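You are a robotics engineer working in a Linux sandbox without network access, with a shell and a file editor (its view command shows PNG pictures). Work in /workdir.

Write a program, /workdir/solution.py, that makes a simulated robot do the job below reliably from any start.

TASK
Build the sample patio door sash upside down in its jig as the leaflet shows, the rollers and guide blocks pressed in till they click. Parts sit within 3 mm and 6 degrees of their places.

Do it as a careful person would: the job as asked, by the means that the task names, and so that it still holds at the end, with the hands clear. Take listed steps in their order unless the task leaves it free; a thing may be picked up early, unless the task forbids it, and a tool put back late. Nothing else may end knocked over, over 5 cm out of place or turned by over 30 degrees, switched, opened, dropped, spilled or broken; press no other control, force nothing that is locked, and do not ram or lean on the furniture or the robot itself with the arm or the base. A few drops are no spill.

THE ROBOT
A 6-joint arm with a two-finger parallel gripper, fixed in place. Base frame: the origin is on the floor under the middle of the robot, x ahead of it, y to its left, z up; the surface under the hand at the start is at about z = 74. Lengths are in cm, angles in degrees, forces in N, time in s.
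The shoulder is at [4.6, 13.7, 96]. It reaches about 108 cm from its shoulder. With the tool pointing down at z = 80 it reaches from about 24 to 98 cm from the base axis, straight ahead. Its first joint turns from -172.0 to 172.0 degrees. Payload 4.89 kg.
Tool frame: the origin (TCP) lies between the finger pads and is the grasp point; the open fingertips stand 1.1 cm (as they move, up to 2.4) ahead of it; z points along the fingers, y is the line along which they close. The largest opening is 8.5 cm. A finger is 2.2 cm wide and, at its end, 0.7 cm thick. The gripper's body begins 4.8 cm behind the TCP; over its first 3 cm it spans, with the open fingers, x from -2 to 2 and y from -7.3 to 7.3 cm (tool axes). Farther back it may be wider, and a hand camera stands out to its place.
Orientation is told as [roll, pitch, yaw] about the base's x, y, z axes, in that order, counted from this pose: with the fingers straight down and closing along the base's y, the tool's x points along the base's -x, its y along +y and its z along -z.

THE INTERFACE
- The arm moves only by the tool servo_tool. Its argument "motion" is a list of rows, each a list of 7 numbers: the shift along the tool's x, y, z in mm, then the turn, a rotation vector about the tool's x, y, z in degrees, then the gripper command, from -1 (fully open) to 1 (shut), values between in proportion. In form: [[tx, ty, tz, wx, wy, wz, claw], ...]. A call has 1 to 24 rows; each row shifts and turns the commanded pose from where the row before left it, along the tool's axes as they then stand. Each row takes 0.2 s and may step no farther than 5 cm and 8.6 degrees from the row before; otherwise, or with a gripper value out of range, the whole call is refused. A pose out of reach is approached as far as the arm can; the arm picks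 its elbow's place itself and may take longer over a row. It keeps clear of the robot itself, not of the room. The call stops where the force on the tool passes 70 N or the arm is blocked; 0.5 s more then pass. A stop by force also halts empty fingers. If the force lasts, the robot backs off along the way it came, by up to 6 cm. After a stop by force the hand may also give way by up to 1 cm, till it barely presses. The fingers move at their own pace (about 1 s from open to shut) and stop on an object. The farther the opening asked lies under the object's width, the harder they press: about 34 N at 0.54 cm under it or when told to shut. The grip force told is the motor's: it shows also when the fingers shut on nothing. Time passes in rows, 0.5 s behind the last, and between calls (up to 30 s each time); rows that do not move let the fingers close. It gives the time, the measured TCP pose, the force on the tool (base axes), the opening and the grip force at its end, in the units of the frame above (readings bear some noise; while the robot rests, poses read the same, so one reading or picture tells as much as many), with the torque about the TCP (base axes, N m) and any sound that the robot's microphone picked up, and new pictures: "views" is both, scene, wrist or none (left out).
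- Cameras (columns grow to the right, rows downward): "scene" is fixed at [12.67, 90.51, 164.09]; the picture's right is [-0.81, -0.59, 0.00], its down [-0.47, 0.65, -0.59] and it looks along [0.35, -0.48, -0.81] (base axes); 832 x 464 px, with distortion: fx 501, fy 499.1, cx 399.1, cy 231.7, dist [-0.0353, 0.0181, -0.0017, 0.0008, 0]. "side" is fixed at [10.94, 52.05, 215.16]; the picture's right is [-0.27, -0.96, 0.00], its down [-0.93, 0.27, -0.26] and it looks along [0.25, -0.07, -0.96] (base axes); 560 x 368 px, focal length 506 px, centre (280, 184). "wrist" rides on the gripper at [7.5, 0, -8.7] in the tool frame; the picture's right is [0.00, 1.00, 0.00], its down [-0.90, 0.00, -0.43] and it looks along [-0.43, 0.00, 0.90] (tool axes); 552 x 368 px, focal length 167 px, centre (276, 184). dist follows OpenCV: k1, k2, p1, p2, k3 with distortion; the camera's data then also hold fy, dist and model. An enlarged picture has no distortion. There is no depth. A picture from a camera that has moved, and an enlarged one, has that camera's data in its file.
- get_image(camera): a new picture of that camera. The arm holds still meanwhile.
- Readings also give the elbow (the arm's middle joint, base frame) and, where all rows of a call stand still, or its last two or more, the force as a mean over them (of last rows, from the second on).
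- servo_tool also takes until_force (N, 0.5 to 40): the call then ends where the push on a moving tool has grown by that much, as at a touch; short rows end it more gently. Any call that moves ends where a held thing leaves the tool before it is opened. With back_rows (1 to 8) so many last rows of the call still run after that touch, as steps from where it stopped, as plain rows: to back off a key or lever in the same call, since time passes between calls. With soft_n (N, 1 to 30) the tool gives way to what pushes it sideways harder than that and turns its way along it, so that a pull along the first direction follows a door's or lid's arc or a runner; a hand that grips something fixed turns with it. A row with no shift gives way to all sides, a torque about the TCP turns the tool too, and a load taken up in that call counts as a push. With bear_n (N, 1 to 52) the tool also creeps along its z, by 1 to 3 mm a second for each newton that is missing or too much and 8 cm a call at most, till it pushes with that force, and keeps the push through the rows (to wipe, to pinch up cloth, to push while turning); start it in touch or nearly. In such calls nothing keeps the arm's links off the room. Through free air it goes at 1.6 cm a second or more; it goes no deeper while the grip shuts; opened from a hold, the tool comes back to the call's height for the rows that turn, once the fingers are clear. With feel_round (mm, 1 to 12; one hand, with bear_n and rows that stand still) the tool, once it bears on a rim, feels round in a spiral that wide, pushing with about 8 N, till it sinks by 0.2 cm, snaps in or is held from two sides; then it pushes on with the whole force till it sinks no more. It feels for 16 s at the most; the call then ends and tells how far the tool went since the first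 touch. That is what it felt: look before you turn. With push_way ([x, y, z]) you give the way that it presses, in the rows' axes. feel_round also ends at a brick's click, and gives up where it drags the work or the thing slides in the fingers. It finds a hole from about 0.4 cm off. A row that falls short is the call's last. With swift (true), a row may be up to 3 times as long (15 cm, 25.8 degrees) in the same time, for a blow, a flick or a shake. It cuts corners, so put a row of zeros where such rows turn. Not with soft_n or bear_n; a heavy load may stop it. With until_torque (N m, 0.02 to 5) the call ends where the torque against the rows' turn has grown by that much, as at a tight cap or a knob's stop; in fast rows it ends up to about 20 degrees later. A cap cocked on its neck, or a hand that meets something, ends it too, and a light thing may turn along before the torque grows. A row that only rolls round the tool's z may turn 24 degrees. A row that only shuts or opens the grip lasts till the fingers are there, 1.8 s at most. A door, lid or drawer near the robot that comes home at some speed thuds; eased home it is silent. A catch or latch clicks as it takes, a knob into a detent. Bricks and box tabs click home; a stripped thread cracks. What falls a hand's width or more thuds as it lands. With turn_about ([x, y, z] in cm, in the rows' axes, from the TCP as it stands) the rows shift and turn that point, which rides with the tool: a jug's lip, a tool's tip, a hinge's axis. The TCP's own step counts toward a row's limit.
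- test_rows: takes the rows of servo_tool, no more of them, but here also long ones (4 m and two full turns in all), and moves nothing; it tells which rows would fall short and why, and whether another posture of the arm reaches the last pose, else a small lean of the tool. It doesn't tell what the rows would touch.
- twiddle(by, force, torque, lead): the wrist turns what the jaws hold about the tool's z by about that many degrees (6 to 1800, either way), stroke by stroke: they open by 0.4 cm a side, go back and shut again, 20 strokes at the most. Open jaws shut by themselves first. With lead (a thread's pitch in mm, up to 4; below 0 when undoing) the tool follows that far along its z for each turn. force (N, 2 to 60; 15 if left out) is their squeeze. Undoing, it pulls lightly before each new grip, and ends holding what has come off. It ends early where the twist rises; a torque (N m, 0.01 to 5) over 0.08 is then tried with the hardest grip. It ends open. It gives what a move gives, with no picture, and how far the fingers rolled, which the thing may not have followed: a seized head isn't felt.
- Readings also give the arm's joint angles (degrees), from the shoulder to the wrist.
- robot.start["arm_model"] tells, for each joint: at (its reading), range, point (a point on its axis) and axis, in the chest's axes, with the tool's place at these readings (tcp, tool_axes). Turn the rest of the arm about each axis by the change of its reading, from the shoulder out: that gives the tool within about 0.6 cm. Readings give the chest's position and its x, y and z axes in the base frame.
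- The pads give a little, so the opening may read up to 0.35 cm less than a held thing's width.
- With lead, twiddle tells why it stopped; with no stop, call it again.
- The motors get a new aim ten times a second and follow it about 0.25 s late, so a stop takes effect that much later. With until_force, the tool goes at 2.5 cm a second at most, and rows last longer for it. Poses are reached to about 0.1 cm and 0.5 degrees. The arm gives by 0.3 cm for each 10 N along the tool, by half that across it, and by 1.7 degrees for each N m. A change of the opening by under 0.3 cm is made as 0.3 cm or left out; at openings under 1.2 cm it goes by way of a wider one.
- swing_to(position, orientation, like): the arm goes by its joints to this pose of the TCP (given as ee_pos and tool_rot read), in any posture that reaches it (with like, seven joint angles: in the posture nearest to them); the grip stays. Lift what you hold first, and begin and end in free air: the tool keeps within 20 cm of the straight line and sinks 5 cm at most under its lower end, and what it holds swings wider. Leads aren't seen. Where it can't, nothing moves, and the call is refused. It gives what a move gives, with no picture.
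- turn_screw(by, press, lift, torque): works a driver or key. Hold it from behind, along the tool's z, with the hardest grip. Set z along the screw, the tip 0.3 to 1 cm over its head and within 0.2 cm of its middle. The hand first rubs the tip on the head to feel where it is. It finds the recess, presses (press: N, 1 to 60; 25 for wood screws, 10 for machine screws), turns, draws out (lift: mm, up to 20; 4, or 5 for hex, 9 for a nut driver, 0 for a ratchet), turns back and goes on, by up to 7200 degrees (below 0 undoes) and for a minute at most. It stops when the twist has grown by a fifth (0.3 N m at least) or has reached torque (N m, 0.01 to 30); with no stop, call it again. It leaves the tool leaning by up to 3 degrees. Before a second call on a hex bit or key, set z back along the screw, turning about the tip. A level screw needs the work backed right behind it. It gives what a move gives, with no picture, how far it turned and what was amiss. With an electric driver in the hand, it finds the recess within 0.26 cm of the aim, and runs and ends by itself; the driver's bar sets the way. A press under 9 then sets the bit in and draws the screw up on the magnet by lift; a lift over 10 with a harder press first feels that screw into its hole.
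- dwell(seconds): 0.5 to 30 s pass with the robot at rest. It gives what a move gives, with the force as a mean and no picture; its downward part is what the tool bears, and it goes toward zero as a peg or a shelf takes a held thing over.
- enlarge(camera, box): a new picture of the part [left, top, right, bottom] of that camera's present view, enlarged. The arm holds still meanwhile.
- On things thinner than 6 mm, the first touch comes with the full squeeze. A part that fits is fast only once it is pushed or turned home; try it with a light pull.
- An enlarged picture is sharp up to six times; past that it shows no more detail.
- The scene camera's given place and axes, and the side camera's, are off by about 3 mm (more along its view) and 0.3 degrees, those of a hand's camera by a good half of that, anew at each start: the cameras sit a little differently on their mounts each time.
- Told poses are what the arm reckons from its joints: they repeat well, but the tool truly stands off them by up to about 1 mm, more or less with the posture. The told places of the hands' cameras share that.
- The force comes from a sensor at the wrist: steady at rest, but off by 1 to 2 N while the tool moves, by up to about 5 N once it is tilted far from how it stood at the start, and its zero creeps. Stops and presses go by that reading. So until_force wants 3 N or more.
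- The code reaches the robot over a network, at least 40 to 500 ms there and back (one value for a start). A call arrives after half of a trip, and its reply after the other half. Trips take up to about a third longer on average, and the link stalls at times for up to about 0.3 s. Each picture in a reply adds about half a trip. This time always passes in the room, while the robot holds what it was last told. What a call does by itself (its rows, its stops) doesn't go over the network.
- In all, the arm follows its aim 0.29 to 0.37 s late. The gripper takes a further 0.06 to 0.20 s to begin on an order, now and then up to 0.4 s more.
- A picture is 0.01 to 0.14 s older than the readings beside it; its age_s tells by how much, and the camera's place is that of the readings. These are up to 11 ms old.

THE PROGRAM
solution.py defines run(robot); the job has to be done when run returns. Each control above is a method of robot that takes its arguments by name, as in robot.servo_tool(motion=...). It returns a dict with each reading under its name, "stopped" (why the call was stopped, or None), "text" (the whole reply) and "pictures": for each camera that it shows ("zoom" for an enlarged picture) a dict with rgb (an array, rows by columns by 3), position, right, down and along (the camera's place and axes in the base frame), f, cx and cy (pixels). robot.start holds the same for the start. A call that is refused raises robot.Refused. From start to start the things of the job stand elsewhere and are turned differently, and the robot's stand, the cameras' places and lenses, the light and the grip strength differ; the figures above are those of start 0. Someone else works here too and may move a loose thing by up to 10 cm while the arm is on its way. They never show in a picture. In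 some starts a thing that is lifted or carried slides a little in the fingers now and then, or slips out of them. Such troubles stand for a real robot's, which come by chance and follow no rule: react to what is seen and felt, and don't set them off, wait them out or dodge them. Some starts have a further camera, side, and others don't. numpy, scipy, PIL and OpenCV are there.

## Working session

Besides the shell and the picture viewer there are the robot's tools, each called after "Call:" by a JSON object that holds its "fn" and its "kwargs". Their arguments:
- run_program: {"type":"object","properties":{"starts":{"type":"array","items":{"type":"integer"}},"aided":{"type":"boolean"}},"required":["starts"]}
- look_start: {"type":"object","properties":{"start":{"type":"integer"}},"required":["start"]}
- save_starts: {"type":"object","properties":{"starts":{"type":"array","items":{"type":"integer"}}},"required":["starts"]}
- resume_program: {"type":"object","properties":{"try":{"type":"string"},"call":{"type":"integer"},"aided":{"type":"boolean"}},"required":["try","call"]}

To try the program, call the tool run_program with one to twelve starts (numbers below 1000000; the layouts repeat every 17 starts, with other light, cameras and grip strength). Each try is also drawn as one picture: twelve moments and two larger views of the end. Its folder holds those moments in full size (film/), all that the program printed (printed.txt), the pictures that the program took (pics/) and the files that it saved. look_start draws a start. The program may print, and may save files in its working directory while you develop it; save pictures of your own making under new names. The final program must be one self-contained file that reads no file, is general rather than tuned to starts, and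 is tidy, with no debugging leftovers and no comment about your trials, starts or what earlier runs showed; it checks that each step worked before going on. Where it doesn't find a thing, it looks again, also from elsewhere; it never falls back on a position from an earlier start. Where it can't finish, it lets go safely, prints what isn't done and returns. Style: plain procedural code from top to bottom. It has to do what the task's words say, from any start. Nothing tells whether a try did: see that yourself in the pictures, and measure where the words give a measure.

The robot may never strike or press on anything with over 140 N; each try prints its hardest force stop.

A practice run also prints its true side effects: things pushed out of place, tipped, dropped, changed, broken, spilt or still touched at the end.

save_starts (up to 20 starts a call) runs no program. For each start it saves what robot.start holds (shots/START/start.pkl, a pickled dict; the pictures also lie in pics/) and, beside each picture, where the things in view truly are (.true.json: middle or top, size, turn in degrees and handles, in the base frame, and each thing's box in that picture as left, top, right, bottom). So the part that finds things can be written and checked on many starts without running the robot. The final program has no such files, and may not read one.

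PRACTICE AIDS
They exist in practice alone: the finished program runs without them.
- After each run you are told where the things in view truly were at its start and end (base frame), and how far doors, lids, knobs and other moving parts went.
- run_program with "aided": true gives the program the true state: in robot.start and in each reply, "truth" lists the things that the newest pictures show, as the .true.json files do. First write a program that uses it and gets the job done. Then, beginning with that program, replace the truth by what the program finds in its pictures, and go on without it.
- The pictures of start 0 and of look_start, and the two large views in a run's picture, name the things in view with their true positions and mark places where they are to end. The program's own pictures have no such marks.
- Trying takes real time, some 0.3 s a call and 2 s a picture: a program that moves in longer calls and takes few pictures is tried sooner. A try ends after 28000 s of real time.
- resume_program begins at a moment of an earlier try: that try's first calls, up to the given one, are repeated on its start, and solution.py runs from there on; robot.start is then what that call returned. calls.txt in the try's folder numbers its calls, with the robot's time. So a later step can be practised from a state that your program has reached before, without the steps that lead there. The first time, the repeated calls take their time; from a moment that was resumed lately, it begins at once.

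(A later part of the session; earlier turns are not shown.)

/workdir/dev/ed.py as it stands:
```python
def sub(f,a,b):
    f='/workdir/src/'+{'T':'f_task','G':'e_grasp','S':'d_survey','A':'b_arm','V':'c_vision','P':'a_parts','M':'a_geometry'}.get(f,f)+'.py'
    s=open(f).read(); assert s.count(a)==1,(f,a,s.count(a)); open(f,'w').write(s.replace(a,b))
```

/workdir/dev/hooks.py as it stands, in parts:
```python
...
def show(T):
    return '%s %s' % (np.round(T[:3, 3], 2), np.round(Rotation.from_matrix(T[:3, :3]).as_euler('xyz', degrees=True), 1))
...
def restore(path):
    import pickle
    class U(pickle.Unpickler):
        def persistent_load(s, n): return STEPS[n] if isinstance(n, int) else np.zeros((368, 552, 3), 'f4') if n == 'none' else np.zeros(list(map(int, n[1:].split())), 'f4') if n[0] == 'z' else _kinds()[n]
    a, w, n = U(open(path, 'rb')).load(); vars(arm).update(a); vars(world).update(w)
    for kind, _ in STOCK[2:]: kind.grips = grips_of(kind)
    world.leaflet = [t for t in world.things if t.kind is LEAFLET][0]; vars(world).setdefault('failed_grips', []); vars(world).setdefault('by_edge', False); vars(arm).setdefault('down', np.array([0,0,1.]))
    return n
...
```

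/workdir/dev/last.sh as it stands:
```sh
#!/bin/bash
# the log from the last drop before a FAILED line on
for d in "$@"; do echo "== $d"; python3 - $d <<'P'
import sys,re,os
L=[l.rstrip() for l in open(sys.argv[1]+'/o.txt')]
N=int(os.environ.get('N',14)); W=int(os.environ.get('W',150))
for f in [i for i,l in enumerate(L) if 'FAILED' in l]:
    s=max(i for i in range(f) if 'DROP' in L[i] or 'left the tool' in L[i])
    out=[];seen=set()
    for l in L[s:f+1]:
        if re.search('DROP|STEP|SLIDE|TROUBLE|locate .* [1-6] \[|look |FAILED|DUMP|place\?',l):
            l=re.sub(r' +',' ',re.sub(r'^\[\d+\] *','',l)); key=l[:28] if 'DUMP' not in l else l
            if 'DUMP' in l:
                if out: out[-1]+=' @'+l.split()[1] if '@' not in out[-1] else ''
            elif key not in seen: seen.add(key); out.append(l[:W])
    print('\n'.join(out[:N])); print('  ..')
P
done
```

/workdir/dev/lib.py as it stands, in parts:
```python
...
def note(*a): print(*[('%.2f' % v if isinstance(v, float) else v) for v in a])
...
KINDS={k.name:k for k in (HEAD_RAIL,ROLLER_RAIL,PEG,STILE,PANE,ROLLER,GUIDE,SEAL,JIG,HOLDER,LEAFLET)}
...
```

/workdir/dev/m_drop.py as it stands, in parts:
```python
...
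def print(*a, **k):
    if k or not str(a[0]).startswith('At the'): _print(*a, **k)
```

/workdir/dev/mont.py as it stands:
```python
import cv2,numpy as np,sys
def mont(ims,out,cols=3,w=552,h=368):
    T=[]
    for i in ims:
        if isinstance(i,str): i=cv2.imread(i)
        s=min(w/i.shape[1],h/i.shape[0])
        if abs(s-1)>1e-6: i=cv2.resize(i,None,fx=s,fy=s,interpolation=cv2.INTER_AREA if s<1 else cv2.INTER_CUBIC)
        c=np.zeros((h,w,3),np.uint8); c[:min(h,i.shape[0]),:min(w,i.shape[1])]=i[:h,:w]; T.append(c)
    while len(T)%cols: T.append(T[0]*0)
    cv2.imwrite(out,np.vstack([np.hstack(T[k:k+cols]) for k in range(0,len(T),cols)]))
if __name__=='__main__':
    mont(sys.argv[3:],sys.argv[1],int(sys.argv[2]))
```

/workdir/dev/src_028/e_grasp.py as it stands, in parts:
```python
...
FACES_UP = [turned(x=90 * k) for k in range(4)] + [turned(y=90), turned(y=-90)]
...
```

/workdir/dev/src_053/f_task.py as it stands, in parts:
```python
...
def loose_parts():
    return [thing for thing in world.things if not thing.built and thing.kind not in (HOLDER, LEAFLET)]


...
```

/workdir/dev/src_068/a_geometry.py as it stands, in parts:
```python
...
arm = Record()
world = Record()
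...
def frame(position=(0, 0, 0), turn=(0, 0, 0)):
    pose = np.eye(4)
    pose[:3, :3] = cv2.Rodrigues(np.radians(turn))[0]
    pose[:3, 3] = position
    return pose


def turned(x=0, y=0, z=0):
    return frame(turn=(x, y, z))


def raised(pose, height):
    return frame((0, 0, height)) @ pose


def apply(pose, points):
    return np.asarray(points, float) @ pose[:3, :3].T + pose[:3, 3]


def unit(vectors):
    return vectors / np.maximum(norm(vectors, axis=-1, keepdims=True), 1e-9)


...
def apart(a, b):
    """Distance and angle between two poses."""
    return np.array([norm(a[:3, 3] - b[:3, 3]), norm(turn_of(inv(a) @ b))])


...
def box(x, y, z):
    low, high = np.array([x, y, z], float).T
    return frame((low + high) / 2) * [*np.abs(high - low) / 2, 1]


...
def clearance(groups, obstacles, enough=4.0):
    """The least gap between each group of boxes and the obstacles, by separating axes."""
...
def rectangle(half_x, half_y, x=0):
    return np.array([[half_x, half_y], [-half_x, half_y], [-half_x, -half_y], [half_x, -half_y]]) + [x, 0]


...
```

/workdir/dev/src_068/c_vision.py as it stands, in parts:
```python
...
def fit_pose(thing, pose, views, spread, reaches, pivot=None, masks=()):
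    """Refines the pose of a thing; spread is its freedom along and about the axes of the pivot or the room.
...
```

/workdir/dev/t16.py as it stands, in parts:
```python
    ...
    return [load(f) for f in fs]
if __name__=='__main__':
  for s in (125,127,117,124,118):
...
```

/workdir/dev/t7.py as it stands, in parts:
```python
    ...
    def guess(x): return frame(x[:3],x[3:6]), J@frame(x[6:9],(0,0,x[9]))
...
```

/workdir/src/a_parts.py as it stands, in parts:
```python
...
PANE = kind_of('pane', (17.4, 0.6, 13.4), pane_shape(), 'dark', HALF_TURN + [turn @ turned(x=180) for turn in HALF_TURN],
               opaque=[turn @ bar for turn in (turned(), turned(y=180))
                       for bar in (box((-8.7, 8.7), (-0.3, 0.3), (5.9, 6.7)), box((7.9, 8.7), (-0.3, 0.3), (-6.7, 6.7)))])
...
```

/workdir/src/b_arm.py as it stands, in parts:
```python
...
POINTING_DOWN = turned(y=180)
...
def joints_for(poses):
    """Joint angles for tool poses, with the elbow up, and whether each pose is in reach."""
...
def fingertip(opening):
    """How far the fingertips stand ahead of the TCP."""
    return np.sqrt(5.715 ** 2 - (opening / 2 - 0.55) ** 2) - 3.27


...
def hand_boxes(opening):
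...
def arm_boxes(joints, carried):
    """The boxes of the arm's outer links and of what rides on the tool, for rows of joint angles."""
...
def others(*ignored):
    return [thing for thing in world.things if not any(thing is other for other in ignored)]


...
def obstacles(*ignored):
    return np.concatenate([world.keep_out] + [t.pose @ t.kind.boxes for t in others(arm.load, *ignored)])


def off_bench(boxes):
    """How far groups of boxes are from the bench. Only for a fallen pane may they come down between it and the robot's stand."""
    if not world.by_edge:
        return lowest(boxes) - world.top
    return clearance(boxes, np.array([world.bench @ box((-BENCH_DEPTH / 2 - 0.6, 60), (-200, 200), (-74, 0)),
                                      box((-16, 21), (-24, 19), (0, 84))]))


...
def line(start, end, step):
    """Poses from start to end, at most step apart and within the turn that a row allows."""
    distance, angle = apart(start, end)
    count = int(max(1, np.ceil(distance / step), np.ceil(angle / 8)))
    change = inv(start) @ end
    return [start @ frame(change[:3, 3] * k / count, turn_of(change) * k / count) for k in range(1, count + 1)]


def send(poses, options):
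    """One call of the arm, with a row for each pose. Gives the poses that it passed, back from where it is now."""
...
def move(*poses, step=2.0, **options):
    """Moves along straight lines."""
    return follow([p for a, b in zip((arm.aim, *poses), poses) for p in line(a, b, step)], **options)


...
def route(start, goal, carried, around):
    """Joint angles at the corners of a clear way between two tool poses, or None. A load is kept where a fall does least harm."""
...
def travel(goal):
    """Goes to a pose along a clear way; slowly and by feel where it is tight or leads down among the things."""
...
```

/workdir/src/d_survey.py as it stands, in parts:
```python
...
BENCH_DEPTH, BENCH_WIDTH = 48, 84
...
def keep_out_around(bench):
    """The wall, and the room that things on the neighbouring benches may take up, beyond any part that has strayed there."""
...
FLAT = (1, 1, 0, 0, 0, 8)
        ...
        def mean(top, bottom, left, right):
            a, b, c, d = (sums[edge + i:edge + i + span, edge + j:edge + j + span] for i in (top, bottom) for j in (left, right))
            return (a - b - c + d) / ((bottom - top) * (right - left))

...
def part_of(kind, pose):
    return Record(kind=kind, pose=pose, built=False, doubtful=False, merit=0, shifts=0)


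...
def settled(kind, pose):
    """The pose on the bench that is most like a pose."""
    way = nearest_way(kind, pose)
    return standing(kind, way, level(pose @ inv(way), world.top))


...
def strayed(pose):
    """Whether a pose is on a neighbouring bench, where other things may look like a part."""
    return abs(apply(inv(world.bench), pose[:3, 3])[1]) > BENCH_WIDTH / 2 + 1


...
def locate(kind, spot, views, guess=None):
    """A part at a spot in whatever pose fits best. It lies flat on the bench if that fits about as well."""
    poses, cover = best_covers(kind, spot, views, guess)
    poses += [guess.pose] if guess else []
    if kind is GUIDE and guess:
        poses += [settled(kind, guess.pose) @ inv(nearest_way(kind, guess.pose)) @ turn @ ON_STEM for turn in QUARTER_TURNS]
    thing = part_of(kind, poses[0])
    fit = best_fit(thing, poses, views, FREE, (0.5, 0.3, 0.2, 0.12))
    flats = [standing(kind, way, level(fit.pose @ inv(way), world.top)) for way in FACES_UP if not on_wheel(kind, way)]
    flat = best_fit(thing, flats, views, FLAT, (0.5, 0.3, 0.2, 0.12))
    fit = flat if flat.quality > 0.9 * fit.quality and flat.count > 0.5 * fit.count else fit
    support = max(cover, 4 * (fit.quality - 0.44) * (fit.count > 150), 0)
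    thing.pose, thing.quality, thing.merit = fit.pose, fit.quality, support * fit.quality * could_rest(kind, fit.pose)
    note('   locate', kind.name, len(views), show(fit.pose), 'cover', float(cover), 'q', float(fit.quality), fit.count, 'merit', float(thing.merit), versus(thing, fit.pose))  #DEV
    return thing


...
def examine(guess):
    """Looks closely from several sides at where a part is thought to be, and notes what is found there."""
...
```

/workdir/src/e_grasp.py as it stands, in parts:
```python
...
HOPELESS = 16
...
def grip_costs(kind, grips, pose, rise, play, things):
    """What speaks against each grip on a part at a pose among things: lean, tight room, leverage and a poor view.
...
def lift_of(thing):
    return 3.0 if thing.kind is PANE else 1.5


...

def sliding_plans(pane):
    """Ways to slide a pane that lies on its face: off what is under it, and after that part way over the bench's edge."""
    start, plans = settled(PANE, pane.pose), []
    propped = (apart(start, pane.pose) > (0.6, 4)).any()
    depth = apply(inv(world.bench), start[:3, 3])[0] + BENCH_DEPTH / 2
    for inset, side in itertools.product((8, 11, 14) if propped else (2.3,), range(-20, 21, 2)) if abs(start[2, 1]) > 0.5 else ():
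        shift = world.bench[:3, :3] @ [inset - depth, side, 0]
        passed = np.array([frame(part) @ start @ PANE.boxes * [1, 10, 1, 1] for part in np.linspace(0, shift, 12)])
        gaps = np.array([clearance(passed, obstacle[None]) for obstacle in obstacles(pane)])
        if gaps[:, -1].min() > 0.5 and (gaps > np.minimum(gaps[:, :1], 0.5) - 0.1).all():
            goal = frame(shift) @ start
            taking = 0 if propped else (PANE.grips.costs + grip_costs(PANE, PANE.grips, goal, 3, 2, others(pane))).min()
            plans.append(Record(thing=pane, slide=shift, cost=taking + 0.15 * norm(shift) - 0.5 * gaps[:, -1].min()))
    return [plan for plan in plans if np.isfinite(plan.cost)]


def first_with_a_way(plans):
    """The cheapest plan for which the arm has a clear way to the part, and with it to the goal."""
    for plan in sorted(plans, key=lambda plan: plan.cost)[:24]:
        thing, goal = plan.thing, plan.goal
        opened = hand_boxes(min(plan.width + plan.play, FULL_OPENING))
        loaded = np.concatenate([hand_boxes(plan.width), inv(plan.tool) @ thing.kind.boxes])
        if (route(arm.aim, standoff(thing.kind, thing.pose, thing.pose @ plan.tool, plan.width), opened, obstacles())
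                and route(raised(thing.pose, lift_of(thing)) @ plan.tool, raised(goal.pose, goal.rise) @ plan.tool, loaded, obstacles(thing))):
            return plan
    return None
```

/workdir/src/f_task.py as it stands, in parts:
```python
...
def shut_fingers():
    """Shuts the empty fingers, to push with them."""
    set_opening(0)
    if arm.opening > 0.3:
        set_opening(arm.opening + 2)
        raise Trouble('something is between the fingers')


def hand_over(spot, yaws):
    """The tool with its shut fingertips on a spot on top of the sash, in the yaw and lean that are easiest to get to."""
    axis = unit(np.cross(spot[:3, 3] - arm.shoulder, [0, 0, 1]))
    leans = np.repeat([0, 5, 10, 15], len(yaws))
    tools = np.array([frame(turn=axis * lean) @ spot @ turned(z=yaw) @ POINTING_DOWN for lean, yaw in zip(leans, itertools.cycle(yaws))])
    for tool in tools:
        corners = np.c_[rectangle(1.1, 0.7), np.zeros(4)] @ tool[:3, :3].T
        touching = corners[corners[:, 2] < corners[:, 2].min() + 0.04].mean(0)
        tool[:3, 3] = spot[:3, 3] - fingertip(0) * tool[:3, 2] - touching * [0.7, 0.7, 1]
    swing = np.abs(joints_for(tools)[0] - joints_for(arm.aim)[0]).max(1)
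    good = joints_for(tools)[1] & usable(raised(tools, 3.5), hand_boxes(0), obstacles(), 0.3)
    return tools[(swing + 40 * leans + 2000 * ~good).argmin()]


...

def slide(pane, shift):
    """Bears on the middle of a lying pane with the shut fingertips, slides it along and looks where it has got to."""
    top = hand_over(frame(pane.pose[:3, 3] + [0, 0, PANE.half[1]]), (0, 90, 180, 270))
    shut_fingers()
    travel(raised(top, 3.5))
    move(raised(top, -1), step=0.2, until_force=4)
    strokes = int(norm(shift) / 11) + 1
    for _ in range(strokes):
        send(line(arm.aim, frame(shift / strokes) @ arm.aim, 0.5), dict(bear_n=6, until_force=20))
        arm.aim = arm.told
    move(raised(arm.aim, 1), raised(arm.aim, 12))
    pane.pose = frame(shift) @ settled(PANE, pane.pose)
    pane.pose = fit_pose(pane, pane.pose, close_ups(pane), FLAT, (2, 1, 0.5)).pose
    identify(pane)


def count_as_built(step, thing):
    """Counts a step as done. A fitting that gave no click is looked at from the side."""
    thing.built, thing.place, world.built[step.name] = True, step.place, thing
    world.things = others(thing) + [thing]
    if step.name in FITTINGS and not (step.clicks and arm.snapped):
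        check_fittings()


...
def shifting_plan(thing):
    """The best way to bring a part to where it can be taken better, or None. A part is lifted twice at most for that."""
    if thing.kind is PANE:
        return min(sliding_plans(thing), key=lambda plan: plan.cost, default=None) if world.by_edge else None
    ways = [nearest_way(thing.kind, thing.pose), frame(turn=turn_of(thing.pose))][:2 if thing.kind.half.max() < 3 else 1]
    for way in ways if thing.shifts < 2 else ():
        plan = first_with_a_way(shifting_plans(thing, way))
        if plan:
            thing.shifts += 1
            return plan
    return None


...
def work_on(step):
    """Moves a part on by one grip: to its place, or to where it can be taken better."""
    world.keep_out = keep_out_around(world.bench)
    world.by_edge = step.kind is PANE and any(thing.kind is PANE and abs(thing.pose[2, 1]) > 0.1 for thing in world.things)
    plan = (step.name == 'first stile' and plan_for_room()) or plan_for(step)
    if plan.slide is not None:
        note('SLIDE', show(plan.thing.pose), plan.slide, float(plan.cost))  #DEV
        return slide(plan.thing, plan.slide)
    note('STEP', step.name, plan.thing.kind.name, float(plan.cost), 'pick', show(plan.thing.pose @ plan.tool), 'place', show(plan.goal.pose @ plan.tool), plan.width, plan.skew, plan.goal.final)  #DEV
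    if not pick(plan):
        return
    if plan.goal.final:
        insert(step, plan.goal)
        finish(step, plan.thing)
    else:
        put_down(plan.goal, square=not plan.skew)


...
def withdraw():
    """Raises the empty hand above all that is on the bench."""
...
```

```bash
cd /workdir/dev; cat lib.py; cat t26.py; cat t28.py; for s in 136 139 131; do echo == $s; cat ../runs/068_start$s/printed.txt; ls ../runs/068_start$s; done; grep -n "slipped\|left the tool" ../runs/068_start13[169]/calls.txt | cut -c1-200
```

```text
import sys,glob,pickle,json,os
sys.path.insert(0,'/workdir/dev')
for _f in sorted(glob.glob('/workdir/src/*.py'))+['/workdir/dev/hooks.py']: exec(compile(open(_f).read(),_f,'exec'))
def note(*a): print(*[('%.2f' % v if isinstance(v, float) else v) for v in a])
from mont import mont
arm.opening=8.52; arm.mount_error=np.eye(4); world.scene_error=np.eye(4); arm.shoulder=np.array([6,0,96.]); arm.load=None; world.top=74.
def load(f,on_hand=True,opening=8.52):
    p=json.load(open(f.replace('.png','.json'))); p['rgb']=cv2.imread(f)[...,::-1]; arm.opening=opening; return view_of(p,on_hand)
def start(s): return pickle.load(open(f'/workdir/shots/{s}/start.pkl','rb'))
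def truth(s): return json.load(open(f'/workdir/shots/{s%17}/pics/000_scene.true.json'))['things']
def bgr(i): return np.ascontiguousarray(np.nan_to_num(i).clip(0,255).astype('u1')[...,::-1])
def zooms(d): return [load(f) for f in sorted(glob.glob(d+'/pics/*zoom.png')) if abs(json.load(open(f.replace('.png','.json')))['position'][2]-74)<62]
def drawbox(im,v,B,col=(0,0,255),k=1):
    C=np.array(list(itertools.product((-1,1),repeat=3)),float); uv=(project(v,apply(B,C))+.5)*k-.5
    for i in range(8):
        for j in range(i):
            if np.abs(C[i]-C[j]).sum()==2: cv2.line(im,tuple((uv[i]*16).astype(int)),tuple((uv[j]*16).astype(int)),col,1,cv2.LINE_AA,4)
def draw(v,items,k=2,crop=None,gain=1):
    im=cv2.resize(bgr(255*(v.image/255)**(1/gain)),None,fx=k,fy=k,interpolation=cv2.INTER_CUBIC); P=[]
    for s,T in items:
        m=edge_profiles(v,camera_of(v),s,T,.1,[])
        if not m: continue
        for p,a in zip(m.pixels,m.across):
            t=a[::-1]*[1,-1]*1.2; P.append(p)
            cv2.line(im,*[tuple(np.round(((q+.5)*k-.5)*16).astype(int)) for q in (p-t,p+t)],(0,0,255),1,cv2.LINE_AA,4)
    if crop and P:
        lo=np.maximum((np.min(P,0)-crop)*k,0).astype(int); hi=((np.max(P,0)+crop)*k).astype(int); im=im[lo[1]:hi[1],lo[0]:hi[0]]
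    return im
world.things=[]
STARTS=(17,1,2,3,5,6,9,11,12,13,32)
NAMES={'head rail':HEAD_RAIL,'corner peg':PEG,'sash stile':STILE,'acrylic pane':PANE,'roller rail':ROLLER_RAIL,'dust seal':SEAL,'sash roller':ROLLER,'guide block':GUIDE}
def true_things(s):
    out=[]
    for t in truth(s):
        if t['name'] in NAMES:
            k=NAMES[t['name']]; out.append(Record(kind=k,built=False,pose=frame(t['centre'],(0,0,t['yaw']))@(turned(x=90) if k is ROLLER else turned())))
    return out
KINDS={k.name:k for k in (HEAD_RAIL,ROLLER_RAIL,PEG,STILE,PANE,ROLLER,GUIDE,SEAL,JIG,HOLDER,LEAFLET)}
def load_world(s):
    w=pickle.load(open(glob.glob(f'/workdir/runs/01[67]_start{s}/w.pkl')[0],'rb'))
    world.things=[Record(kind=KINDS[n],pose=p,shifts=0,built=n=='jig',quality=q,merit=m) for n,p,q,m in w['things']]
    world.bench=w['bench']; world.top=w['top']; arm.mount_error=w['mount']; arm.aim=w['aim']; arm.load=None; arm.opening=8.52
    world.jig=[t for t in world.things if t.kind is JIG][0]; world.jig.place=np.eye(4); world.built={'jig':world.jig}
    world.keep_out=keep_out_around(world.bench)
def fake_build(step,thing=None):
    thing=thing or [t for t in world.things if t.kind is step.kind and not t.built][0]
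    thing.pose=goal_of(step); thing.place=step.place; thing.built=True; world.built[step.name]=thing
def all_grips():
    for kind,_ in STOCK[2:]: kind.grips=grips_of(kind)
from lib import *
restore('/workdir/runs/'+sys.argv[1])
kind=KINDS[sys.argv[2]]
thing=[t for t in loose_parts() if t.kind is kind][0]; print(show(thing.pose), 'jig', show(world.jig.pose))
for t in loose_parts(): print('  loose',t.kind.name,show(t.pose))
g=rough_grips(thing); tools=thing.pose@g.tools
lean=np.degrees(np.arccos(np.clip(-tools[:,2,2],-1,1)))
tips=tools[:,2,3]+fingertip(g.widths)*tools[:,2,2]-1.1*np.abs(tools[:,2,0])
J,ok=joints_for(tools); ok&=(lean<93)&(tips>world.top+.1)&np.isfinite(g.costs)
idx=np.nonzero(ok)[0]; print(len(idx))
B=arm_boxes(J[idx],np.array([hand_boxes(min(w+1,8.52)) for w in g.widths[idx]]))
obs=[(t.kind.name,t.pose@t.kind.boxes) for t in others(thing)]+[('keep',world.keep_out)]
G=np.array([clearance(B,o,1.5) for n,o in obs]+[off_bench(B)]); names=[n for n,o in obs]+['bench']
for k in np.argsort(-G.min(0))[:12]:
    w=G[:,k].argmin()
    m=[clearance(B[k][None,[i]],obs[w][1])[0] for i in range(B.shape[1])] if w<len(obs) else [0]
    print(show(tools[idx[k]]),g.widths[idx[k]],g.skews[idx[k]],names[w],G[w,k].round(2),'box',np.argmin(m))
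# usage: t28.py RUN kind x y z rx ry rz : what blocks the grips
from lib import *
restore('/workdir/runs/'+sys.argv[1]+'/s_000.pkl')
kind=KINDS[sys.argv[2]]; v=list(map(float,sys.argv[3:9]))
pose=frame(v[:3]); pose[:3,:3]=Rotation.from_euler('xyz',v[3:],degrees=True).as_matrix()
thing=part_of(kind,pose); world.things.append(thing); world.keep_out=keep_out_around(world.bench)
g=rough_grips(thing); tools=thing.pose@g.tools
lean=np.degrees(np.arccos(np.clip(-tools[:,2,2],-1,1)))
tips=tools[:,2,3]+fingertip(g.widths)*tools[:,2,2]-1.1*np.abs(tools[:,2,0])
J,ok=joints_for(tools); ok&=(lean<93)&(tips>world.top+.1)&np.isfinite(g.costs)
idx=np.nonzero(ok)[0]; print(len(idx))
B=arm_boxes(J[idx],np.array([hand_boxes(min(w+1,8.52)) for w in g.widths[idx]]))
obs=[(t.kind.name,t.pose@t.kind.boxes) for t in others(thing)]+[('keep%d'%i,k[None]) for i,k in enumerate(world.keep_out)]
G=np.array([clearance(B,o,1.5) for n,o in obs]+[off_bench(B)]); names=[n for n,o in obs]+['bench']
for k in np.argsort(-G.min(0))[:6]:
    w=G[:,k].argmin()
    m=[clearance(B[k][None,[i]],obs[w][1])[0] for i in range(B.shape[1])] if w<len(obs) else [0]
    print(show(tools[idx[k]]),g.widths[idx[k]],g.skews[idx[k]],names[w],G[w,k].round(2),'box',np.argmin(m))
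print('taking',np.isfinite(taking_costs(thing,g)[0]).sum(), 'shift', len(shifting_plans(thing,nearest_way(kind,pose))), shifting_plan(thing) is not None)
== 136
At the second roller: the roller is not where it was.
At the second roller: the roller slipped out of the fingers.
At the second roller: there is no way to take the second roller.
At the second roller: there is no way to take the second roller.
At the second roller: there is no way to take the second roller.
At the second roller: there is no way to take the second roller.
At the second roller: there is no way to take the second roller.
At the second roller: there is no way to take the second roller.
Stopped: the second roller could not be brought to its place
Not done: second roller, first guide block, second guide block, dust seal
calls.txt
film
film.png
pics
printed.txt
s_000.pkl
solution.py
== 139
At the second stile: the stile slipped out of the fingers.
At the first roller: the roller slipped out of the fingers.
At the second roller: the roller slipped out of the fingers.
At the second roller: there is no way to take the second roller.
At the second roller: there is no way to take the second roller.
At the second roller: there is no way to take the second roller.
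At the second roller: there is no way to take the second roller.
At the second roller: there is no way to take the second roller.
At the second roller: there is no way to take the second roller.
At the second roller: there is no way to take the second roller.
Stopped: the second roller could not be brought to its place
Not done: second roller, first guide block, second guide block, dust seal
calls.txt
film
film.png
pics
printed.txt
s_000.pkl
solution.py
== 131
At the pane: the pane slipped out of the fingers.
At the pane: no pane was found.
At the pane: no pane was found.
At the pane: no pane was found.
At the pane: no pane was found.
At the pane: no pane was found.
At the pane: no pane was found.
At the pane: no pane was found.
Stopped: the pane could not be brought to its place
Not done: pane, first upper peg, second upper peg, roller rail, first roller, second roller, first guide block, second guide block, dust seal
calls.txt
film
film.png
pics
printed.txt
s_000.pkl
solution.py
```

```bash
cd /workdir/dev; cat t27.py; cat ed.py; cat seeall.py
```

```text
# usage: t27.py RUN first last [first last]: offline survey on a run's pictures
from lib import *
import lib
d='/workdir/runs/'+sys.argv[1]; restore(d+'/s_000.pkl')
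def pics(a,b): return [load(f,opening=0) for f in sorted(glob.glob(d+'/pics/*zoom.png'),key=lambda f:int(os.path.basename(f).split('_')[0])) if int(a)<=int(os.path.basename(f).split('_')[0])<=int(b)]
views=with_colours(pics(*sys.argv[2:4]))
for kinds in ([HOLDER],[HEAD_RAIL,ROLLER_RAIL,PANE,STILE],[PEG,ROLLER,GUIDE,SEAL]): search(kinds,views)
print('missing',[k.name for k,_ in STOCK if missing(k)],'doubtful',[(t.kind.name,show(t.pose)) for t in world.things if getattr(t,'doubtful',0)])
gs=[locate(kind,spot,views) for kind,_ in STOCK[2:] if missing(kind) for spot in stray_spots(kind,views)]
if len(sys.argv)>4:
    close=with_colours(pics(*sys.argv[4:6])); g=max(gs,key=lambda t:t.merit)
    t=locate(g.kind,apply(g.pose,g.kind.opaque[0][:3,3]),close,g)
def sub(f,a,b):
    f='/workdir/src/'+{'T':'f_task','G':'e_grasp','S':'d_survey','A':'b_arm','V':'c_vision','P':'a_parts','M':'a_geometry'}.get(f,f)+'.py'
    s=open(f).read(); assert s.count(a)==1,(f,a,s.count(a)); open(f,'w').write(s.replace(a,b))
# usage: seeall.py run x y z first last [radius] -> crops round a point in all pictures that show it
exec(open('/workdir/dev/lib.py').read())
d=sys.argv[1]; P=np.array(list(map(float,sys.argv[2:5]))); a,b=int(sys.argv[5]),int(sys.argv[6]); R=float(sys.argv[7]) if len(sys.argv)>7 else 9
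fs=sorted(glob.glob(d+'/pics/*zoom.png'),key=lambda f:int(os.path.basename(f).split('_')[0]))
out=[]; S=160
for f in fs:
    n=int(os.path.basename(f).split('_')[0])
    if not a<=n<=b: continue
    v=load(f); u=project(v,P); r=v.focal[0]*R/norm(v.told[:3,3]-P)
    if not (20<u[0]<v.image.shape[1]-20 and 20<u[1]<v.image.shape[0]-20) or (P-v.told[:3,3])@v.told[:3,2]<0: continue
    M=np.array([[2*r/S,0,u[0]-r],[0,2*r/S,u[1]-r]]); im=cv2.warpAffine(bgr(v.image),M,(S,S),flags=cv2.INTER_CUBIC|cv2.WARP_INVERSE_MAP)
    cv2.putText(im,str(n),(2,12),0,.45,(0,0,255)); out.append(im)
if len(out)>32: out=[out[i] for i in np.linspace(0,len(out)-1,32).astype(int)]
while len(out)%8: out.append(0*out[0])
cv2.imwrite('/tmp/a.png',np.vstack([np.hstack(out[i:i+8]) for i in range(0,len(out),8)]))
```

```bash
cd /workdir/dev; cat > /tmp/e1.py <<'EOF'
exec(open('/workdir/dev/ed.py').read())
s=open('/workdir/src/e_grasp.py').read()
a=s.index('def sliding_plans(pane):'); b=s.index('def first_with_a_way')
s=s[:a]+s[b:]+'''

# ---------------------------------------------------------------- sliding a part that cannot be taken

def fingers_on(spot, turns):
    """Poses of the shut hand, turned in some ways from pointing down, with the lowest part of its fingertips on a spot."""
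    tools = np.array(turns) @ POINTING_DOWN
    for tool in tools:
        corners = np.c_[rectangle(1.1, 0.7), np.zeros(4)] @ tool[:3, :3].T
        touching = corners[corners[:, 2] < corners[:, 2].min() + 0.04].mean(0)
        tool[:3, 3] = spot - fingertip(0) * tool[:3, 2] - touching * [0.7, 0.7, 1]
    return tools


def bearing_spot(thing):
    """Where to bear on a lying part: on the middle of its top, or toward the low edge of a pane that is propped up."""
    face = max((thing.pose @ thing.kind.boxes[0] @ turn for turn in FACES_UP), key=lambda face: unit(face[:3, 2])[2])
    slope = face[2, :2] * (thing.kind is PANE)
    return apply(face, (*-0.65 * slope / max(*np.abs(slope), 1), 1))


def slides_of(thing):
    """Shifts along the bench, past the other things, that leave a part better placed; the best come first.

    A pane that lies flat can only be taken where it stands out over the bench's edge.
    """
    kind, start, around = thing.kind, settled(thing.kind, thing.pose), obstacles(thing)
    depth = apply(inv(world.bench), start[:3, 3])[0] + BENCH_DEPTH / 2
    shifts = [length * turned(z=yaw)[:3, 0] for yaw in range(0, 360, 20) for length in (5, 9, 14, 19)]
    shifts = [shift for shift in shifts if depth + shift[0] > 7]
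    if kind is PANE and (apart(start, thing.pose) < (0.6, 4)).all():
        shifts += [(2.3 - depth, side, 0) for side in range(-20, 21, 2)]

    def drawback(shift, gap):
        pose = frame(shift) @ start
        taking = (kind.grips.costs + grip_costs(kind, kind.grips, pose, lift_of(thing), 2, others(thing))).min()
        return min(taking, HOPELESS) + 0.15 * (shift @ world.bench[:3, 0]) - 0.5 * gap + 4 * strayed(pose)

    body = frame((0, 0, 0.1)) @ start @ kind.boxes * [1, 10 if kind is PANE else 1, 1, 1]
    slides, now = [], drawback(np.zeros(3), clearance(body[None], around)[0])
    for shift in np.array(shifts) @ world.bench[:3, :3].T:
        passed = np.array([frame(part) @ body for part in np.linspace(0, shift, 16)])
        gaps = np.array([clearance(passed, obstacle[None]) for obstacle in around])
        if gaps[:, -1].min() > 0.5 and (gaps > np.minimum(gaps[:, :1], 0.5) - 0.1).all():
            slides.append((drawback(shift, gaps[:, -1].min()), shift))
    return [shift for cost, shift in sorted(slides, key=lambda slide: slide[0] + 0.15 * norm(slide[1])) if cost < now - 1]


def sliding_plan(thing):
    """The best way to slide a part under the shut fingertips, or None. The hand may lean where it has no room upright."""
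    start, spot, around = settled(thing.kind, thing.pose), bearing_spot(thing), obstacles(thing)
    if thing.kind.half.max() > 3 and abs(start[2, thing.kind.half.argmax()]) + abs(start[2, 2]) * (thing.kind is PANE) > 0.5:
        return None
    leans = [turned()] + [frame(turn=way * lean) for lean in (15, 30, 45) for way in np.array([[1, 0, 0], [-1, 0, 0], [0, 1, 0], [0, -1, 0]])]
    tools = fingers_on(spot, [turned(z=yaw) @ lean for lean in leans for yaw in range(0, 360, 15)])
    sinking = max(spot[2] - bearing_spot(part_of(thing.kind, start))[2], 0)
    shifts = slides_of(thing)
    for margin, shift in itertools.product((1.5, 0.25), shifts[:30]):
        left = tools
        for step in [(0, 0, 3), *np.linspace(0, shift, 10), *np.linspace(shift / 3, shift, 7) - [0, 0, sinking], shift + [0, 0, 3]]:
            joints, reached = joints_for(frame(step) @ left)
            boxes = arm_boxes(joints, hand_boxes(0))
            left = left[reached & (clearance(boxes, around) > margin) & (off_bench(boxes) > 0.2)]
        for tool in sorted(left, key=lambda tool: tool[2, 2] + 1e-5 * apart(tool, arm.aim)[1])[:3]:
            if route(arm.aim, raised(tool, 3), hand_boxes(0), obstacles()):
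                return Record(thing=thing, tool=tool, slide=shift, cost=0)
    return None
'''
open('/workdir/src/e_grasp.py','w').write(s)

sub('T','''    tools = np.array([frame(turn=axis * lean) @ spot @ turned(z=yaw) @ POINTING_DOWN for lean, yaw in zip(leans, itertools.cycle(yaws))])
    for tool in tools:
        corners = np.c_[rectangle(1.1, 0.7), np.zeros(4)] @ tool[:3, :3].T
        touching = corners[corners[:, 2] < corners[:, 2].min() + 0.04].mean(0)
        tool[:3, 3] = spot[:3, 3] - fingertip(0) * tool[:3, 2] - touching * [0.7, 0.7, 1]
''','''    tools = fingers_on(spot[:3, 3], [frame(turn=axis * lean) @ spot @ turned(z=yaw) for lean, yaw in zip(leans, itertools.cycle(yaws))])
''')
s=open('/workdir/src/f_task.py').read()
a=s.index('def slide(pane, shift):'); b=s.index('def count_as_built')
s=s[:a]+'''def slide(plan):
    """Bears on a lying part with the shut fingertips, slides it along and looks where it has got to."""
    thing = plan.thing
    shut_fingers()
    travel(raised(plan.tool, 3))
    move(raised(plan.tool, -1), step=0.2, until_force=4)
    strokes = int(norm(plan.slide) / 11) + 1
    for _ in range(strokes):
        poses = line(arm.aim, frame(plan.slide / strokes) @ arm.aim, 0.5)
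        send(poses, dict(bear_n=6, until_force=20, push_way=(-arm.aim[2, :3]).tolist()))
        arm.aim = arm.told
    thing.pose = frame((arm.aim - plan.tool)[:3, 3] * [1, 1, 0]) @ settled(thing.kind, thing.pose)
    move(raised(arm.aim, 1), raised(arm.aim, 3))
    withdraw()
    examine(thing)


'''+s[b:]
open('/workdir/src/f_task.py','w').write(s)
sub('T','''        return min(sliding_plans(thing), key=lambda plan: plan.cost, default=None) if world.by_edge else None
''','''        return sliding_plan(thing) if world.by_edge else None
''')
sub('T','''            thing.shifts += 1
            return plan
    return None
''','''            thing.shifts += 1
            return plan
    return sliding_plan(thing)
''')
sub('T','''        note('SLIDE', show(plan.thing.pose), plan.slide, float(plan.cost))  #DEV
        return slide(plan.thing, plan.slide)''','''        note('SLIDE', plan.thing.kind.name, show(plan.thing.pose), plan.slide, show(plan.tool))  #DEV
        return slide(plan)''')
sub('S','''    poses += [guess.pose] if guess else []
''','''    poses += [guess.pose, fit_pose(part_of(kind, guess.pose), guess.pose, views, FLAT, (2, 1, 0.5)).pose] if guess else []
''')
EOF
python3 /tmp/e1.py
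cat > t33.py <<'EOF'
# usage: t33.py DUMP kind [x y z rx ry rz] : sliding plan
from lib import *
import time
restore('/workdir/runs/'+sys.argv[1])
kind=KINDS[sys.argv[2]]
if len(sys.argv)>3:
    v=list(map(float,sys.argv[3:9])); pose=frame(v[:3]); pose[:3,:3]=Rotation.from_euler('xyz',v[3:],degrees=True).as_matrix()
    world.things.append(part_of(kind,pose))
world.keep_out=keep_out_around(world.bench); world.by_edge=kind is PANE
print('bench',show(world.bench),'jig',show(world.jig.pose),'leaflet',show(world.leaflet.pose))
for thing in [t for t in loose_parts() if t.kind is kind]:
    t0=time.time(); S=slides_of(thing); t1=time.time(); p=sliding_plan(thing)
    print(show(thing.pose),'spot',bearing_spot(thing),len(S),S[:2],'%.1f %.1f'%(t1-t0,time.time()-t1)); print('  ',p and (p.slide,show(p.tool@POINTING_DOWN)))
EOF
for r in 067_start14 067_start15 067_start16 067_start17 067_start41 067_start45; do echo == $r; grep -h "FAILED" ../runs/$r/o.txt; done; N=10 ./last.sh ../runs/067_start{14,15,16,17,41,45}
```

```text
== 067_start14
[117] FAILED second roller the second roller could not be brought to its place
[301] FAILED second guide block the second guide block could not be brought to its place
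== 067_start15
[73] FAILED pane the pane could not be brought to its place
== 067_start16
[146] FAILED second roller the second roller could not be brought to its place
== 067_start17
[145] FAILED pane the pane could not be brought to its place
== 067_start41
[170] FAILED second guide block the second guide block could not be brought to its place
== 067_start45
[158] FAILED pane the pane could not be brought to its place
== ../runs/067_start14
DROP roller [47.62 8.03 77.24] [90. 0. 71.2]
TROUBLE the roller slipped out of the fingers @336
locate roller 5 [90.17 77. 76.44] [47.2 90. 0. ] cover -0.04 q 0.73 5 merit 0.00 ERR [32.87 64.1 1.74] yaw -47.2/3.0 tilt 90.0/90
in place? first roller [-0.04 -0.01 1.35] [-0.11 -0. -0. ] 0.28 86 ERR [ 6.22 19.07 20.49] yaw 90.3/3.0 tilt 0.1/90 @367
STEP first roller roller 13.10 pick [57.31 12.24 76.44] [180. -0. 92.6] place [61.76 31.97 95.64] [-0.3 90. 0. ] 5.00 0.00 True
look roller [57.29 12.86 74.64] [90. 0. 2.8] [71. -1. -3.] 0.78 148 shift [0.02 0.16] ERR [-0.01 -0.04 -0.06] yaw 2.8/3.0 tilt 90.0/90 @396
TROUBLE no roller was found @396
in place? second roller [0.02 0.01 1.29] [ 0.07 -0.02 -0.01] 0.34 86 ERR [-0.09 10.89 1.23] yaw 90.3/90.0 tilt 0.1/0 @417
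locate roller 5 [88.5 77.46 74.64] [ 90. 0. -140.4] cover -0.04 q 0.45 17 merit 0.00 ERR [ 24.9 45.36 -19.26] yaw -140.4/90.0 tilt 90.0/0 @469
locate roller 4 [80.64 73.54 76.44] [-13.7 90. 0. ] cover -0.05 q 0.96 7 merit 0.00 ERR [ 17.04 41.44 -17.46] yaw 13.7/90.0 tilt 90.0/0
  ..
DROP guide block [ 60.87 21.29 100.45] [ 0. -0. -179.6]
TROUBLE the guide block slipped out of the fingers @612
locate roller 5 [62.09 48.4 76.54] [-90.2 53.8 14.5] cover -0.09 q 0.22 204 merit 0.00 ERR [ -1.51 16.3 -17.36] yaw 14.5/90.0 tilt 89.9/0
locate guide block 5 [56.54 51.7 75.04] [-90. 0. 3.1] cover 1.08 q 0.30 335 merit 0.32 ERR [-0.06 0.2 0.04] yaw 3.1/3.0 tilt 90.0/68
locate roller 6 [64.18 29.75 77.48] [-162.9 -76.9 -93.3] cover -0.05 q 0.43 123 merit -0.00 ERR [ 0.58 -2.35 -16.42] yaw -93.3/90.0 tilt 77.5/0
locate guide block 6 [63.86 30.69 76.08] [ 149.2 -20.9 -168.4] cover 0.19 q 0.61 70 merit 0.00 ERR [ 7.26 -20.81 1.08] yaw -168.4/3.0 tilt 36.6/68
locate roller 5 [89.62 77.9 74.64] [ 90. 0. -137.6] cover -0.04 q 0.46 18 merit 0.00 ERR [ 26.02 45.8 -19.26] yaw -137.6/90.0 tilt 90.0/0
locate guide block 5 [89.06 78.31 75.4 ] [-125.3 -11.5 107.9] cover -0.04 q 0.69 12 merit 0.00 ERR [32.46 26.81 0.4 ] yaw 107.9/3.0 tilt 55.6/68
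in place? first guide block [0. 0.02 0.01] [ 0.01 0.01 -0.04] 0.18 60 ERR [-20.52 12.71 19.16] yaw 90.3/137.0 tilt 0.0/0 @668
STEP first guide block guide block 5.32 pick [83.73 15.22 77.59] [-180. 15. 136.1] place [63.04 27.58 97.39] [ 180. 15. -179.7] 2.20 0.00 True
  ..
== ../runs/067_start15
DROP pane [ 73.08 34.87 100.19] [-0.2 0.4 88.9]
TROUBLE the pane slipped out of the fingers @180
locate pane 5 [71.84 34.78 76.69] [ 74.6 5.6 108.7] cover 0.86 q 0.62 1067 merit 0.54 ERR [ 0.04 -0.02 -0.01] yaw 108.7/-71.0 tilt 74.7/75 @207
STEP pane roller rail 6.08 pick [63.41 24.1 77.68] [-180. 0. -89.7] place [78.49 3.01 77.68] [-180. 0. -120.] 2.60 0.00 False
look roller rail [63.43 24.08 76.19] [ 0. 0. 90.3] [63. 39.] 0.79 129 shift [0.03 0.02] ERR [ 0.03 -0.02 -0.01] yaw 90.3/-90.0 tilt 0.0/0
look roller rail [78.51 3.07 76.19] [ 0. 0. 59.9] [66. 32.] 0.82 127 shift [0.07 0.09] ERR [ 0.01 -0.03 -0.01] yaw 59.9/-120.0 tilt 0.0/0 @227
STEP pane corner peg 7.05 pick [60.04 37.77 76.93] [-180. -0. -173.3] place [66.58 59.03 76.93] [-180. 0. -180.] 1.60 0 False
look corner peg [60.07 37.72 74.79] [90. 0. 96.9] [52.] 0.80 103 shift [0.06 0.21] ERR [ 0.07 -0.08 -0.01] yaw 96.9/7.0 tilt 90.0/90
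look corner peg [66.63 59.11 74.79] [90. 0. 90.3] [47.] 0.80 95 shift [0.1 0.27] ERR [ 0.13 -0.09 -0.01] yaw 90.3/115.0 tilt 90.0/90 @246
STEP pane guide block 7.57 pick [71.21 16.45 77.4 ] [-180. 0. 145.8] place [90.51 18.98 77.4 ] [180. 0. 120.] 2.20 0 False
  ..
== ../runs/067_start16
DROP guide block [75.38 19.94 76.59] [ 0. -0. 97.8]
TROUBLE the guide block slipped out of the fingers @660
locate guide block 5 [77.88 18.03 75.03] [67.6 0.1 95.3] cover 1.06 q 0.78 316 merit 1.08 ERR [0.08 0.03 0.03] yaw 95.3/-175.0 tilt 67.6/68 @688
STEP second roller guide block 7.91 pick [79.22 24.69 77.41] [-180. 0. -170.7] place [53.64 6.99 77.41] [180. 0. 180.] 2.20 0 False
look guide block [79.23 24.68 75.09] [0. 0. 8.9] [ 31. 4. -12. -4. -7. -6.] 0.63 93 shift [0.01 0.42] ERR [ 0.13 -0.02 -0.01] yaw 8.9/9.0 tilt 0.0/0
look guide block [53.58 6.96 75.09] [0. 0. 0.2] [36. 0. -2. -0. -2. -0.] 0.68 93 shift [0.07 0.22] ERR [ 0.18 -0.04 -0.01] yaw 0.2/0.0 tilt 0.0/0 @707
TROUBLE there is no way to take the second roller @707
FAILED second roller the second roller could not be brought to its place
  ..
== ../runs/067_start17
DROP pane [51.75 50.68 99.69] [-1.8 0.1 90.1]
TROUBLE the pane slipped out of the fingers @233
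locate pane 5 [50.45 51.13 75.5 ] [-101.5 0.1 90. ] cover 0.93 q 0.55 885 merit 0.51 ERR [ 0.05 -0.07 -0.1 ] yaw 90.0/-90.0 tilt 78.5/79 @260
STEP pane roller rail 6.33 pick [42.26 39.04 77.38] [-180. 0. -91.2] place [62.56 11. 77.38] [-180. 0. -150.] 2.60 0.00 False
look roller rail [42.25 39.04 76.19] [ 0. 0. 88.8] [54. 29.] 0.72 129 shift [0.01 0.04] ERR [-0.05 -0.06 -0.01] yaw 88.8/-91.0 tilt 0.0/0
look roller rail [62.5 10.97 76.19] [ 0. 0. 29.8] [55. 27.] 0.72 131 shift [0.07 0.19] ERR [-0. -0.03 -0.01] yaw 29.8/-150.0 tilt 0.0/0 @279
SLIDE [50.45 51.13 75.5 ] [-101.5 0.1 90. ] [-4.87 0. 0. ] -0.11
look pane [43.51 51.11 74.29] [-90. 0. 89.9] [2.] 0.31 152 shift [0.16 1.47] ERR [-6.89 -0.09 -1.31] yaw 89.9/-90.0 tilt 90.0/79
TROUBLE the pane is not where it was @290
locate pane 5 [50.44 51.14 75.54] [-101.8 -0. 89.9] cover 1.03 q 0.56 941 merit 0.58 ERR [ 0.04 -0.06 -0.06] yaw 89.9/-90.0 tilt 78.2/79 @318
  ..
== ../runs/067_start41
DROP guide block [73.52 12.03 98.55] [ 0. 0. 48.7]
TROUBLE the guide block slipped out of the fingers @694
locate guide block 5 [87.34 21.33 74.92] [ 67.4 0.4 -96.1] cover 1.16 q 0.68 331 merit 0.78 ERR [-0.16 -0.07 -0.08] yaw -96.1/84.0 tilt 67.4/68 @721
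STEP first guide block guide block 17.23 pick [72.25 14.87 77.38] [180. -0. 163.6] place [63.42 22.64 97.18] [ 180. -0. -179.7] 2.20 0.00 True
look guide block [72.26 14.92 75.06] [ 0. 0. 72.9] [32. -8. -4. -4. 2. -2.] 0.64 93 shift [0.05 0.75] ERR [-0.14 -0.08 -0.04] yaw 72.9/163.0 tilt 0.0/ @746
TROUBLE there is no way to take the second guide block @746
FAILED second guide block the second guide block could not be brought to its place
  ..
== ../runs/067_start45
DROP corner peg [61.88 73.48 86.98] [ 0. -0. 122.8]
TROUBLE the corner peg slipped out of the fingers @292
STEP pane corner peg 21.18 pick [59.48 71.91 77.52] [180. 0. -86.8] place [57.57 44.08 77.52] [-180. 0. -135.] 5.00 45 False
look corner peg [59.54 70.38 74.78] [ 90. 0. 138.1] [43.] 0.66 120 shift [0.04 0.14] ERR [ 0.04 -0.02 -0.02] yaw 138.1/138.0 tilt 90.0/90
TROUBLE the fingers did not get hold of the corner peg @320
locate pane 5 [66.71 63.34 76.65] [-77.2 7.1 28.1] cover 1.15 q 0.63 1021 merit 0.73 ERR [ 0.01 -0.06 -0.05] yaw 28.1/-152.0 tilt 77.3/102 @347
STEP pane corner peg 13.69 pick [59.16 69.9 76.62] [-180. -0. -61.3] place [56.89 43.67 76.62] [-180. 0. -120.] 4.00 30 False
look corner peg [59.49 69.28 74.78] [ 90. 0. 178.6] [27.] 0.56 104 shift [0.05 0.1 ] ERR [-0.01 0.08 -0.02] yaw 178.6/179.0 tilt 90.0/90 @357
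locate pane 5 [67.36 63.39 76.69] [-102.7 -7.6 -155. ] cover 1.13 q 0.63 1036 merit 0.72 ERR [ 0.06 -0.01 -0.01] yaw -155.0/-155.0 tilt 77.4/102 @384
STEP pane corner peg 14.20 pick [59.22 69.84 76.92] [180. 0. -61.7] place [56.89 43.67 76.92] [ 180. 0. -120.] 1.60 0 False
  ..<stdin>:8: SyntaxWarning: invalid escape sequence '\['
<stdin>:8: SyntaxWarning: invalid escape sequence '\['
<stdin>:8: SyntaxWarning: invalid escape sequence '\['
<stdin>:8: SyntaxWarning: invalid escape sequence '\['
<stdin>:8: SyntaxWarning: invalid escape sequence '\['
<stdin>:8: SyntaxWarning: invalid escape sequence '\['
```

```bash
cd /workdir/dev; python3 t33.py 067_start15/s_207.pkl pane; python3 t33.py 067_start16/s_707.pkl roller; python3 t33.py 067_start17/s_260.pkl pane; python3 t33.py 067_start41/s_746.pkl "guide block"; grep -n "DUMP\|locate pane 5\|DROP" ../runs/067_start45/o.txt | sed -n 1,14p | cut -c1-150; for s in 136 139 131; do grep -c . ../runs/068_start$s/calls.txt; grep -n "left the tool" ../runs/068_start$s/calls.txt | cut -c1-200; done; head -5 ../runs/068_start136/calls.txt
```

```text
bench [81.54 32.   73.99] [ 0.   0.  -0.1] jig [78.53 32.57 73.99] [ 0.  0. 90.] leaflet [92.15 52.46 74.  ] [ 0.  0. -0.]
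[71.84 34.78 76.69] [ 74.6   5.6 108.7] spot [66.95 35.88 75.56] 0 [] 0.1 0.1
   None
bench [66.62 38.   73.99] [0. 0. 0.] jig [63.55 37.55 73.99] [ 0.  0. 90.] leaflet [76.2  54.82 74.  ] [ 0.   0.  -4.5]
[68.67 31.31 75.32] [-66.1   0.2  88. ] spot [69.57 31.28 75.69] 8 [array([ 6.9 , -5.78,  0.  ]), array([  2.44, -13.79,   0.  ])] 0.4 0.9
   (array([ 6.9 , -5.78,  0.  ]), '[69.97 30.6  78.13] [30. -0. 30.]')
bench [61.57 42.   73.99] [ 0.  0. -0.] jig [58.47 42.46 73.99] [ 0.  0. 90.] leaflet [70.23 62.01 74.  ] [ 0.   0.  -0.6]
[50.45 51.13 75.5 ] [-101.5    0.1   90. ] spot [46.12 51.22 74.93] 0 [] 0.1 0.1
   None
bench [66.32 34.   73.96] [0. 0. 0.] jig [63.39 32.43 73.96] [ 0.   0.  90.1] leaflet [75.63 53.54 74.  ] [ 0.   0.  -4.8]
[87.34 21.33 74.92] [ 67.4   0.4 -96.1] spot [87.2  21.33 76.16] 30 [array([-14.,  -0.,   0.]), array([-9., -0.,  0.])] 0.4 1.2
   (array([-9., -0.,  0.]), '[86.19 20.75 78.65] [   0.   45. -150.]')
49:[26] DROP head rail [68.02 43.36 82.5 ] [ 0.   0.  89.9]
55:[26] DUMP 39 head rail upset
75:[39] DUMP 66 head rail
82:[42] DUMP 71 head rail
108:[42] DUMP 91 head rail built
134:[44] DUMP 111 first lower peg built
161:[53] DUMP 132 second lower peg built
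187:[58] DUMP 155 first stile built
205:[60] DUMP 173 second stile
232:[61] DUMP 197 second stile built
244:[62] DROP pane [63.89 65.32 85.7 ] [-2.4  0.  57.6]
250:[62] DUMP 211 pane upset
271:[73]    locate pane 5 [66.31 63.34 76.61] [-77.4   7.   30. ] cover 1.17 q 0.64 1034 merit 0.75 ERR [ 0.01 -0.06  0.01] yaw 30.0/-150.0 tilt 77.4/
273:[73] DUMP 238 pane
400
621
462
1 5.0 s servo_tool
2 5.1 s enlarge
3 8.0 s servo_tool
4 8.0 s enlarge
5 10.7 s servo_tool
```

```bash
cd /workdir/dev; cat > top.py <<'EOF'
# usage: top.py DUMP... -> /tmp/a.png, top views
from lib import *
def topview(K=7,extra=()):
    im=np.full((60*K,100*K,3),255,'u1'); C=np.array(list(itertools.product((-1,1),repeat=3)),float)
    def px(P): q=apply(inv(world.bench),P); return np.round(np.c_[(50-q[:,1])*K,(30-q[:,0])*K]).astype('i4')
    cv2.polylines(im,[cv2.convexHull(px(apply(world.bench@box((-24,24),(-42,42),(-1,0)),C)))],True,(0,0,0))
    for t in world.things:
        col=(0,140,200) if t.kind.colour=='wood' else (200,0,0) if t.kind is PANE else (0,0,0) if t.built else (0,0,220)
        for b in t.pose@t.kind.boxes: cv2.polylines(im,[cv2.convexHull(px(apply(b,C)))],True,col)
    for b in extra: cv2.polylines(im,[cv2.convexHull(px(apply(b,C)))],True,(0,160,0))
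    return im
if __name__=='__main__':
    out=[]
    for a in sys.argv[1:]:
        restore('/workdir/runs/'+a); im=topview(); cv2.putText(im,a,(5,15),0,.5,(0,0,0)); out.append(im)
    if len(out)%2: out.append(0*out[0])
    cv2.imwrite('/tmp/a.png',np.vstack([np.hstack(out[i:i+2]) for i in range(0,len(out),2)]))
EOF
python3 top.py 067_start15/s_207.pkl 067_start17/s_260.pkl 067_start45/s_238.pkl 067_start16/s_707.pkl
```

```text
(no output)
```

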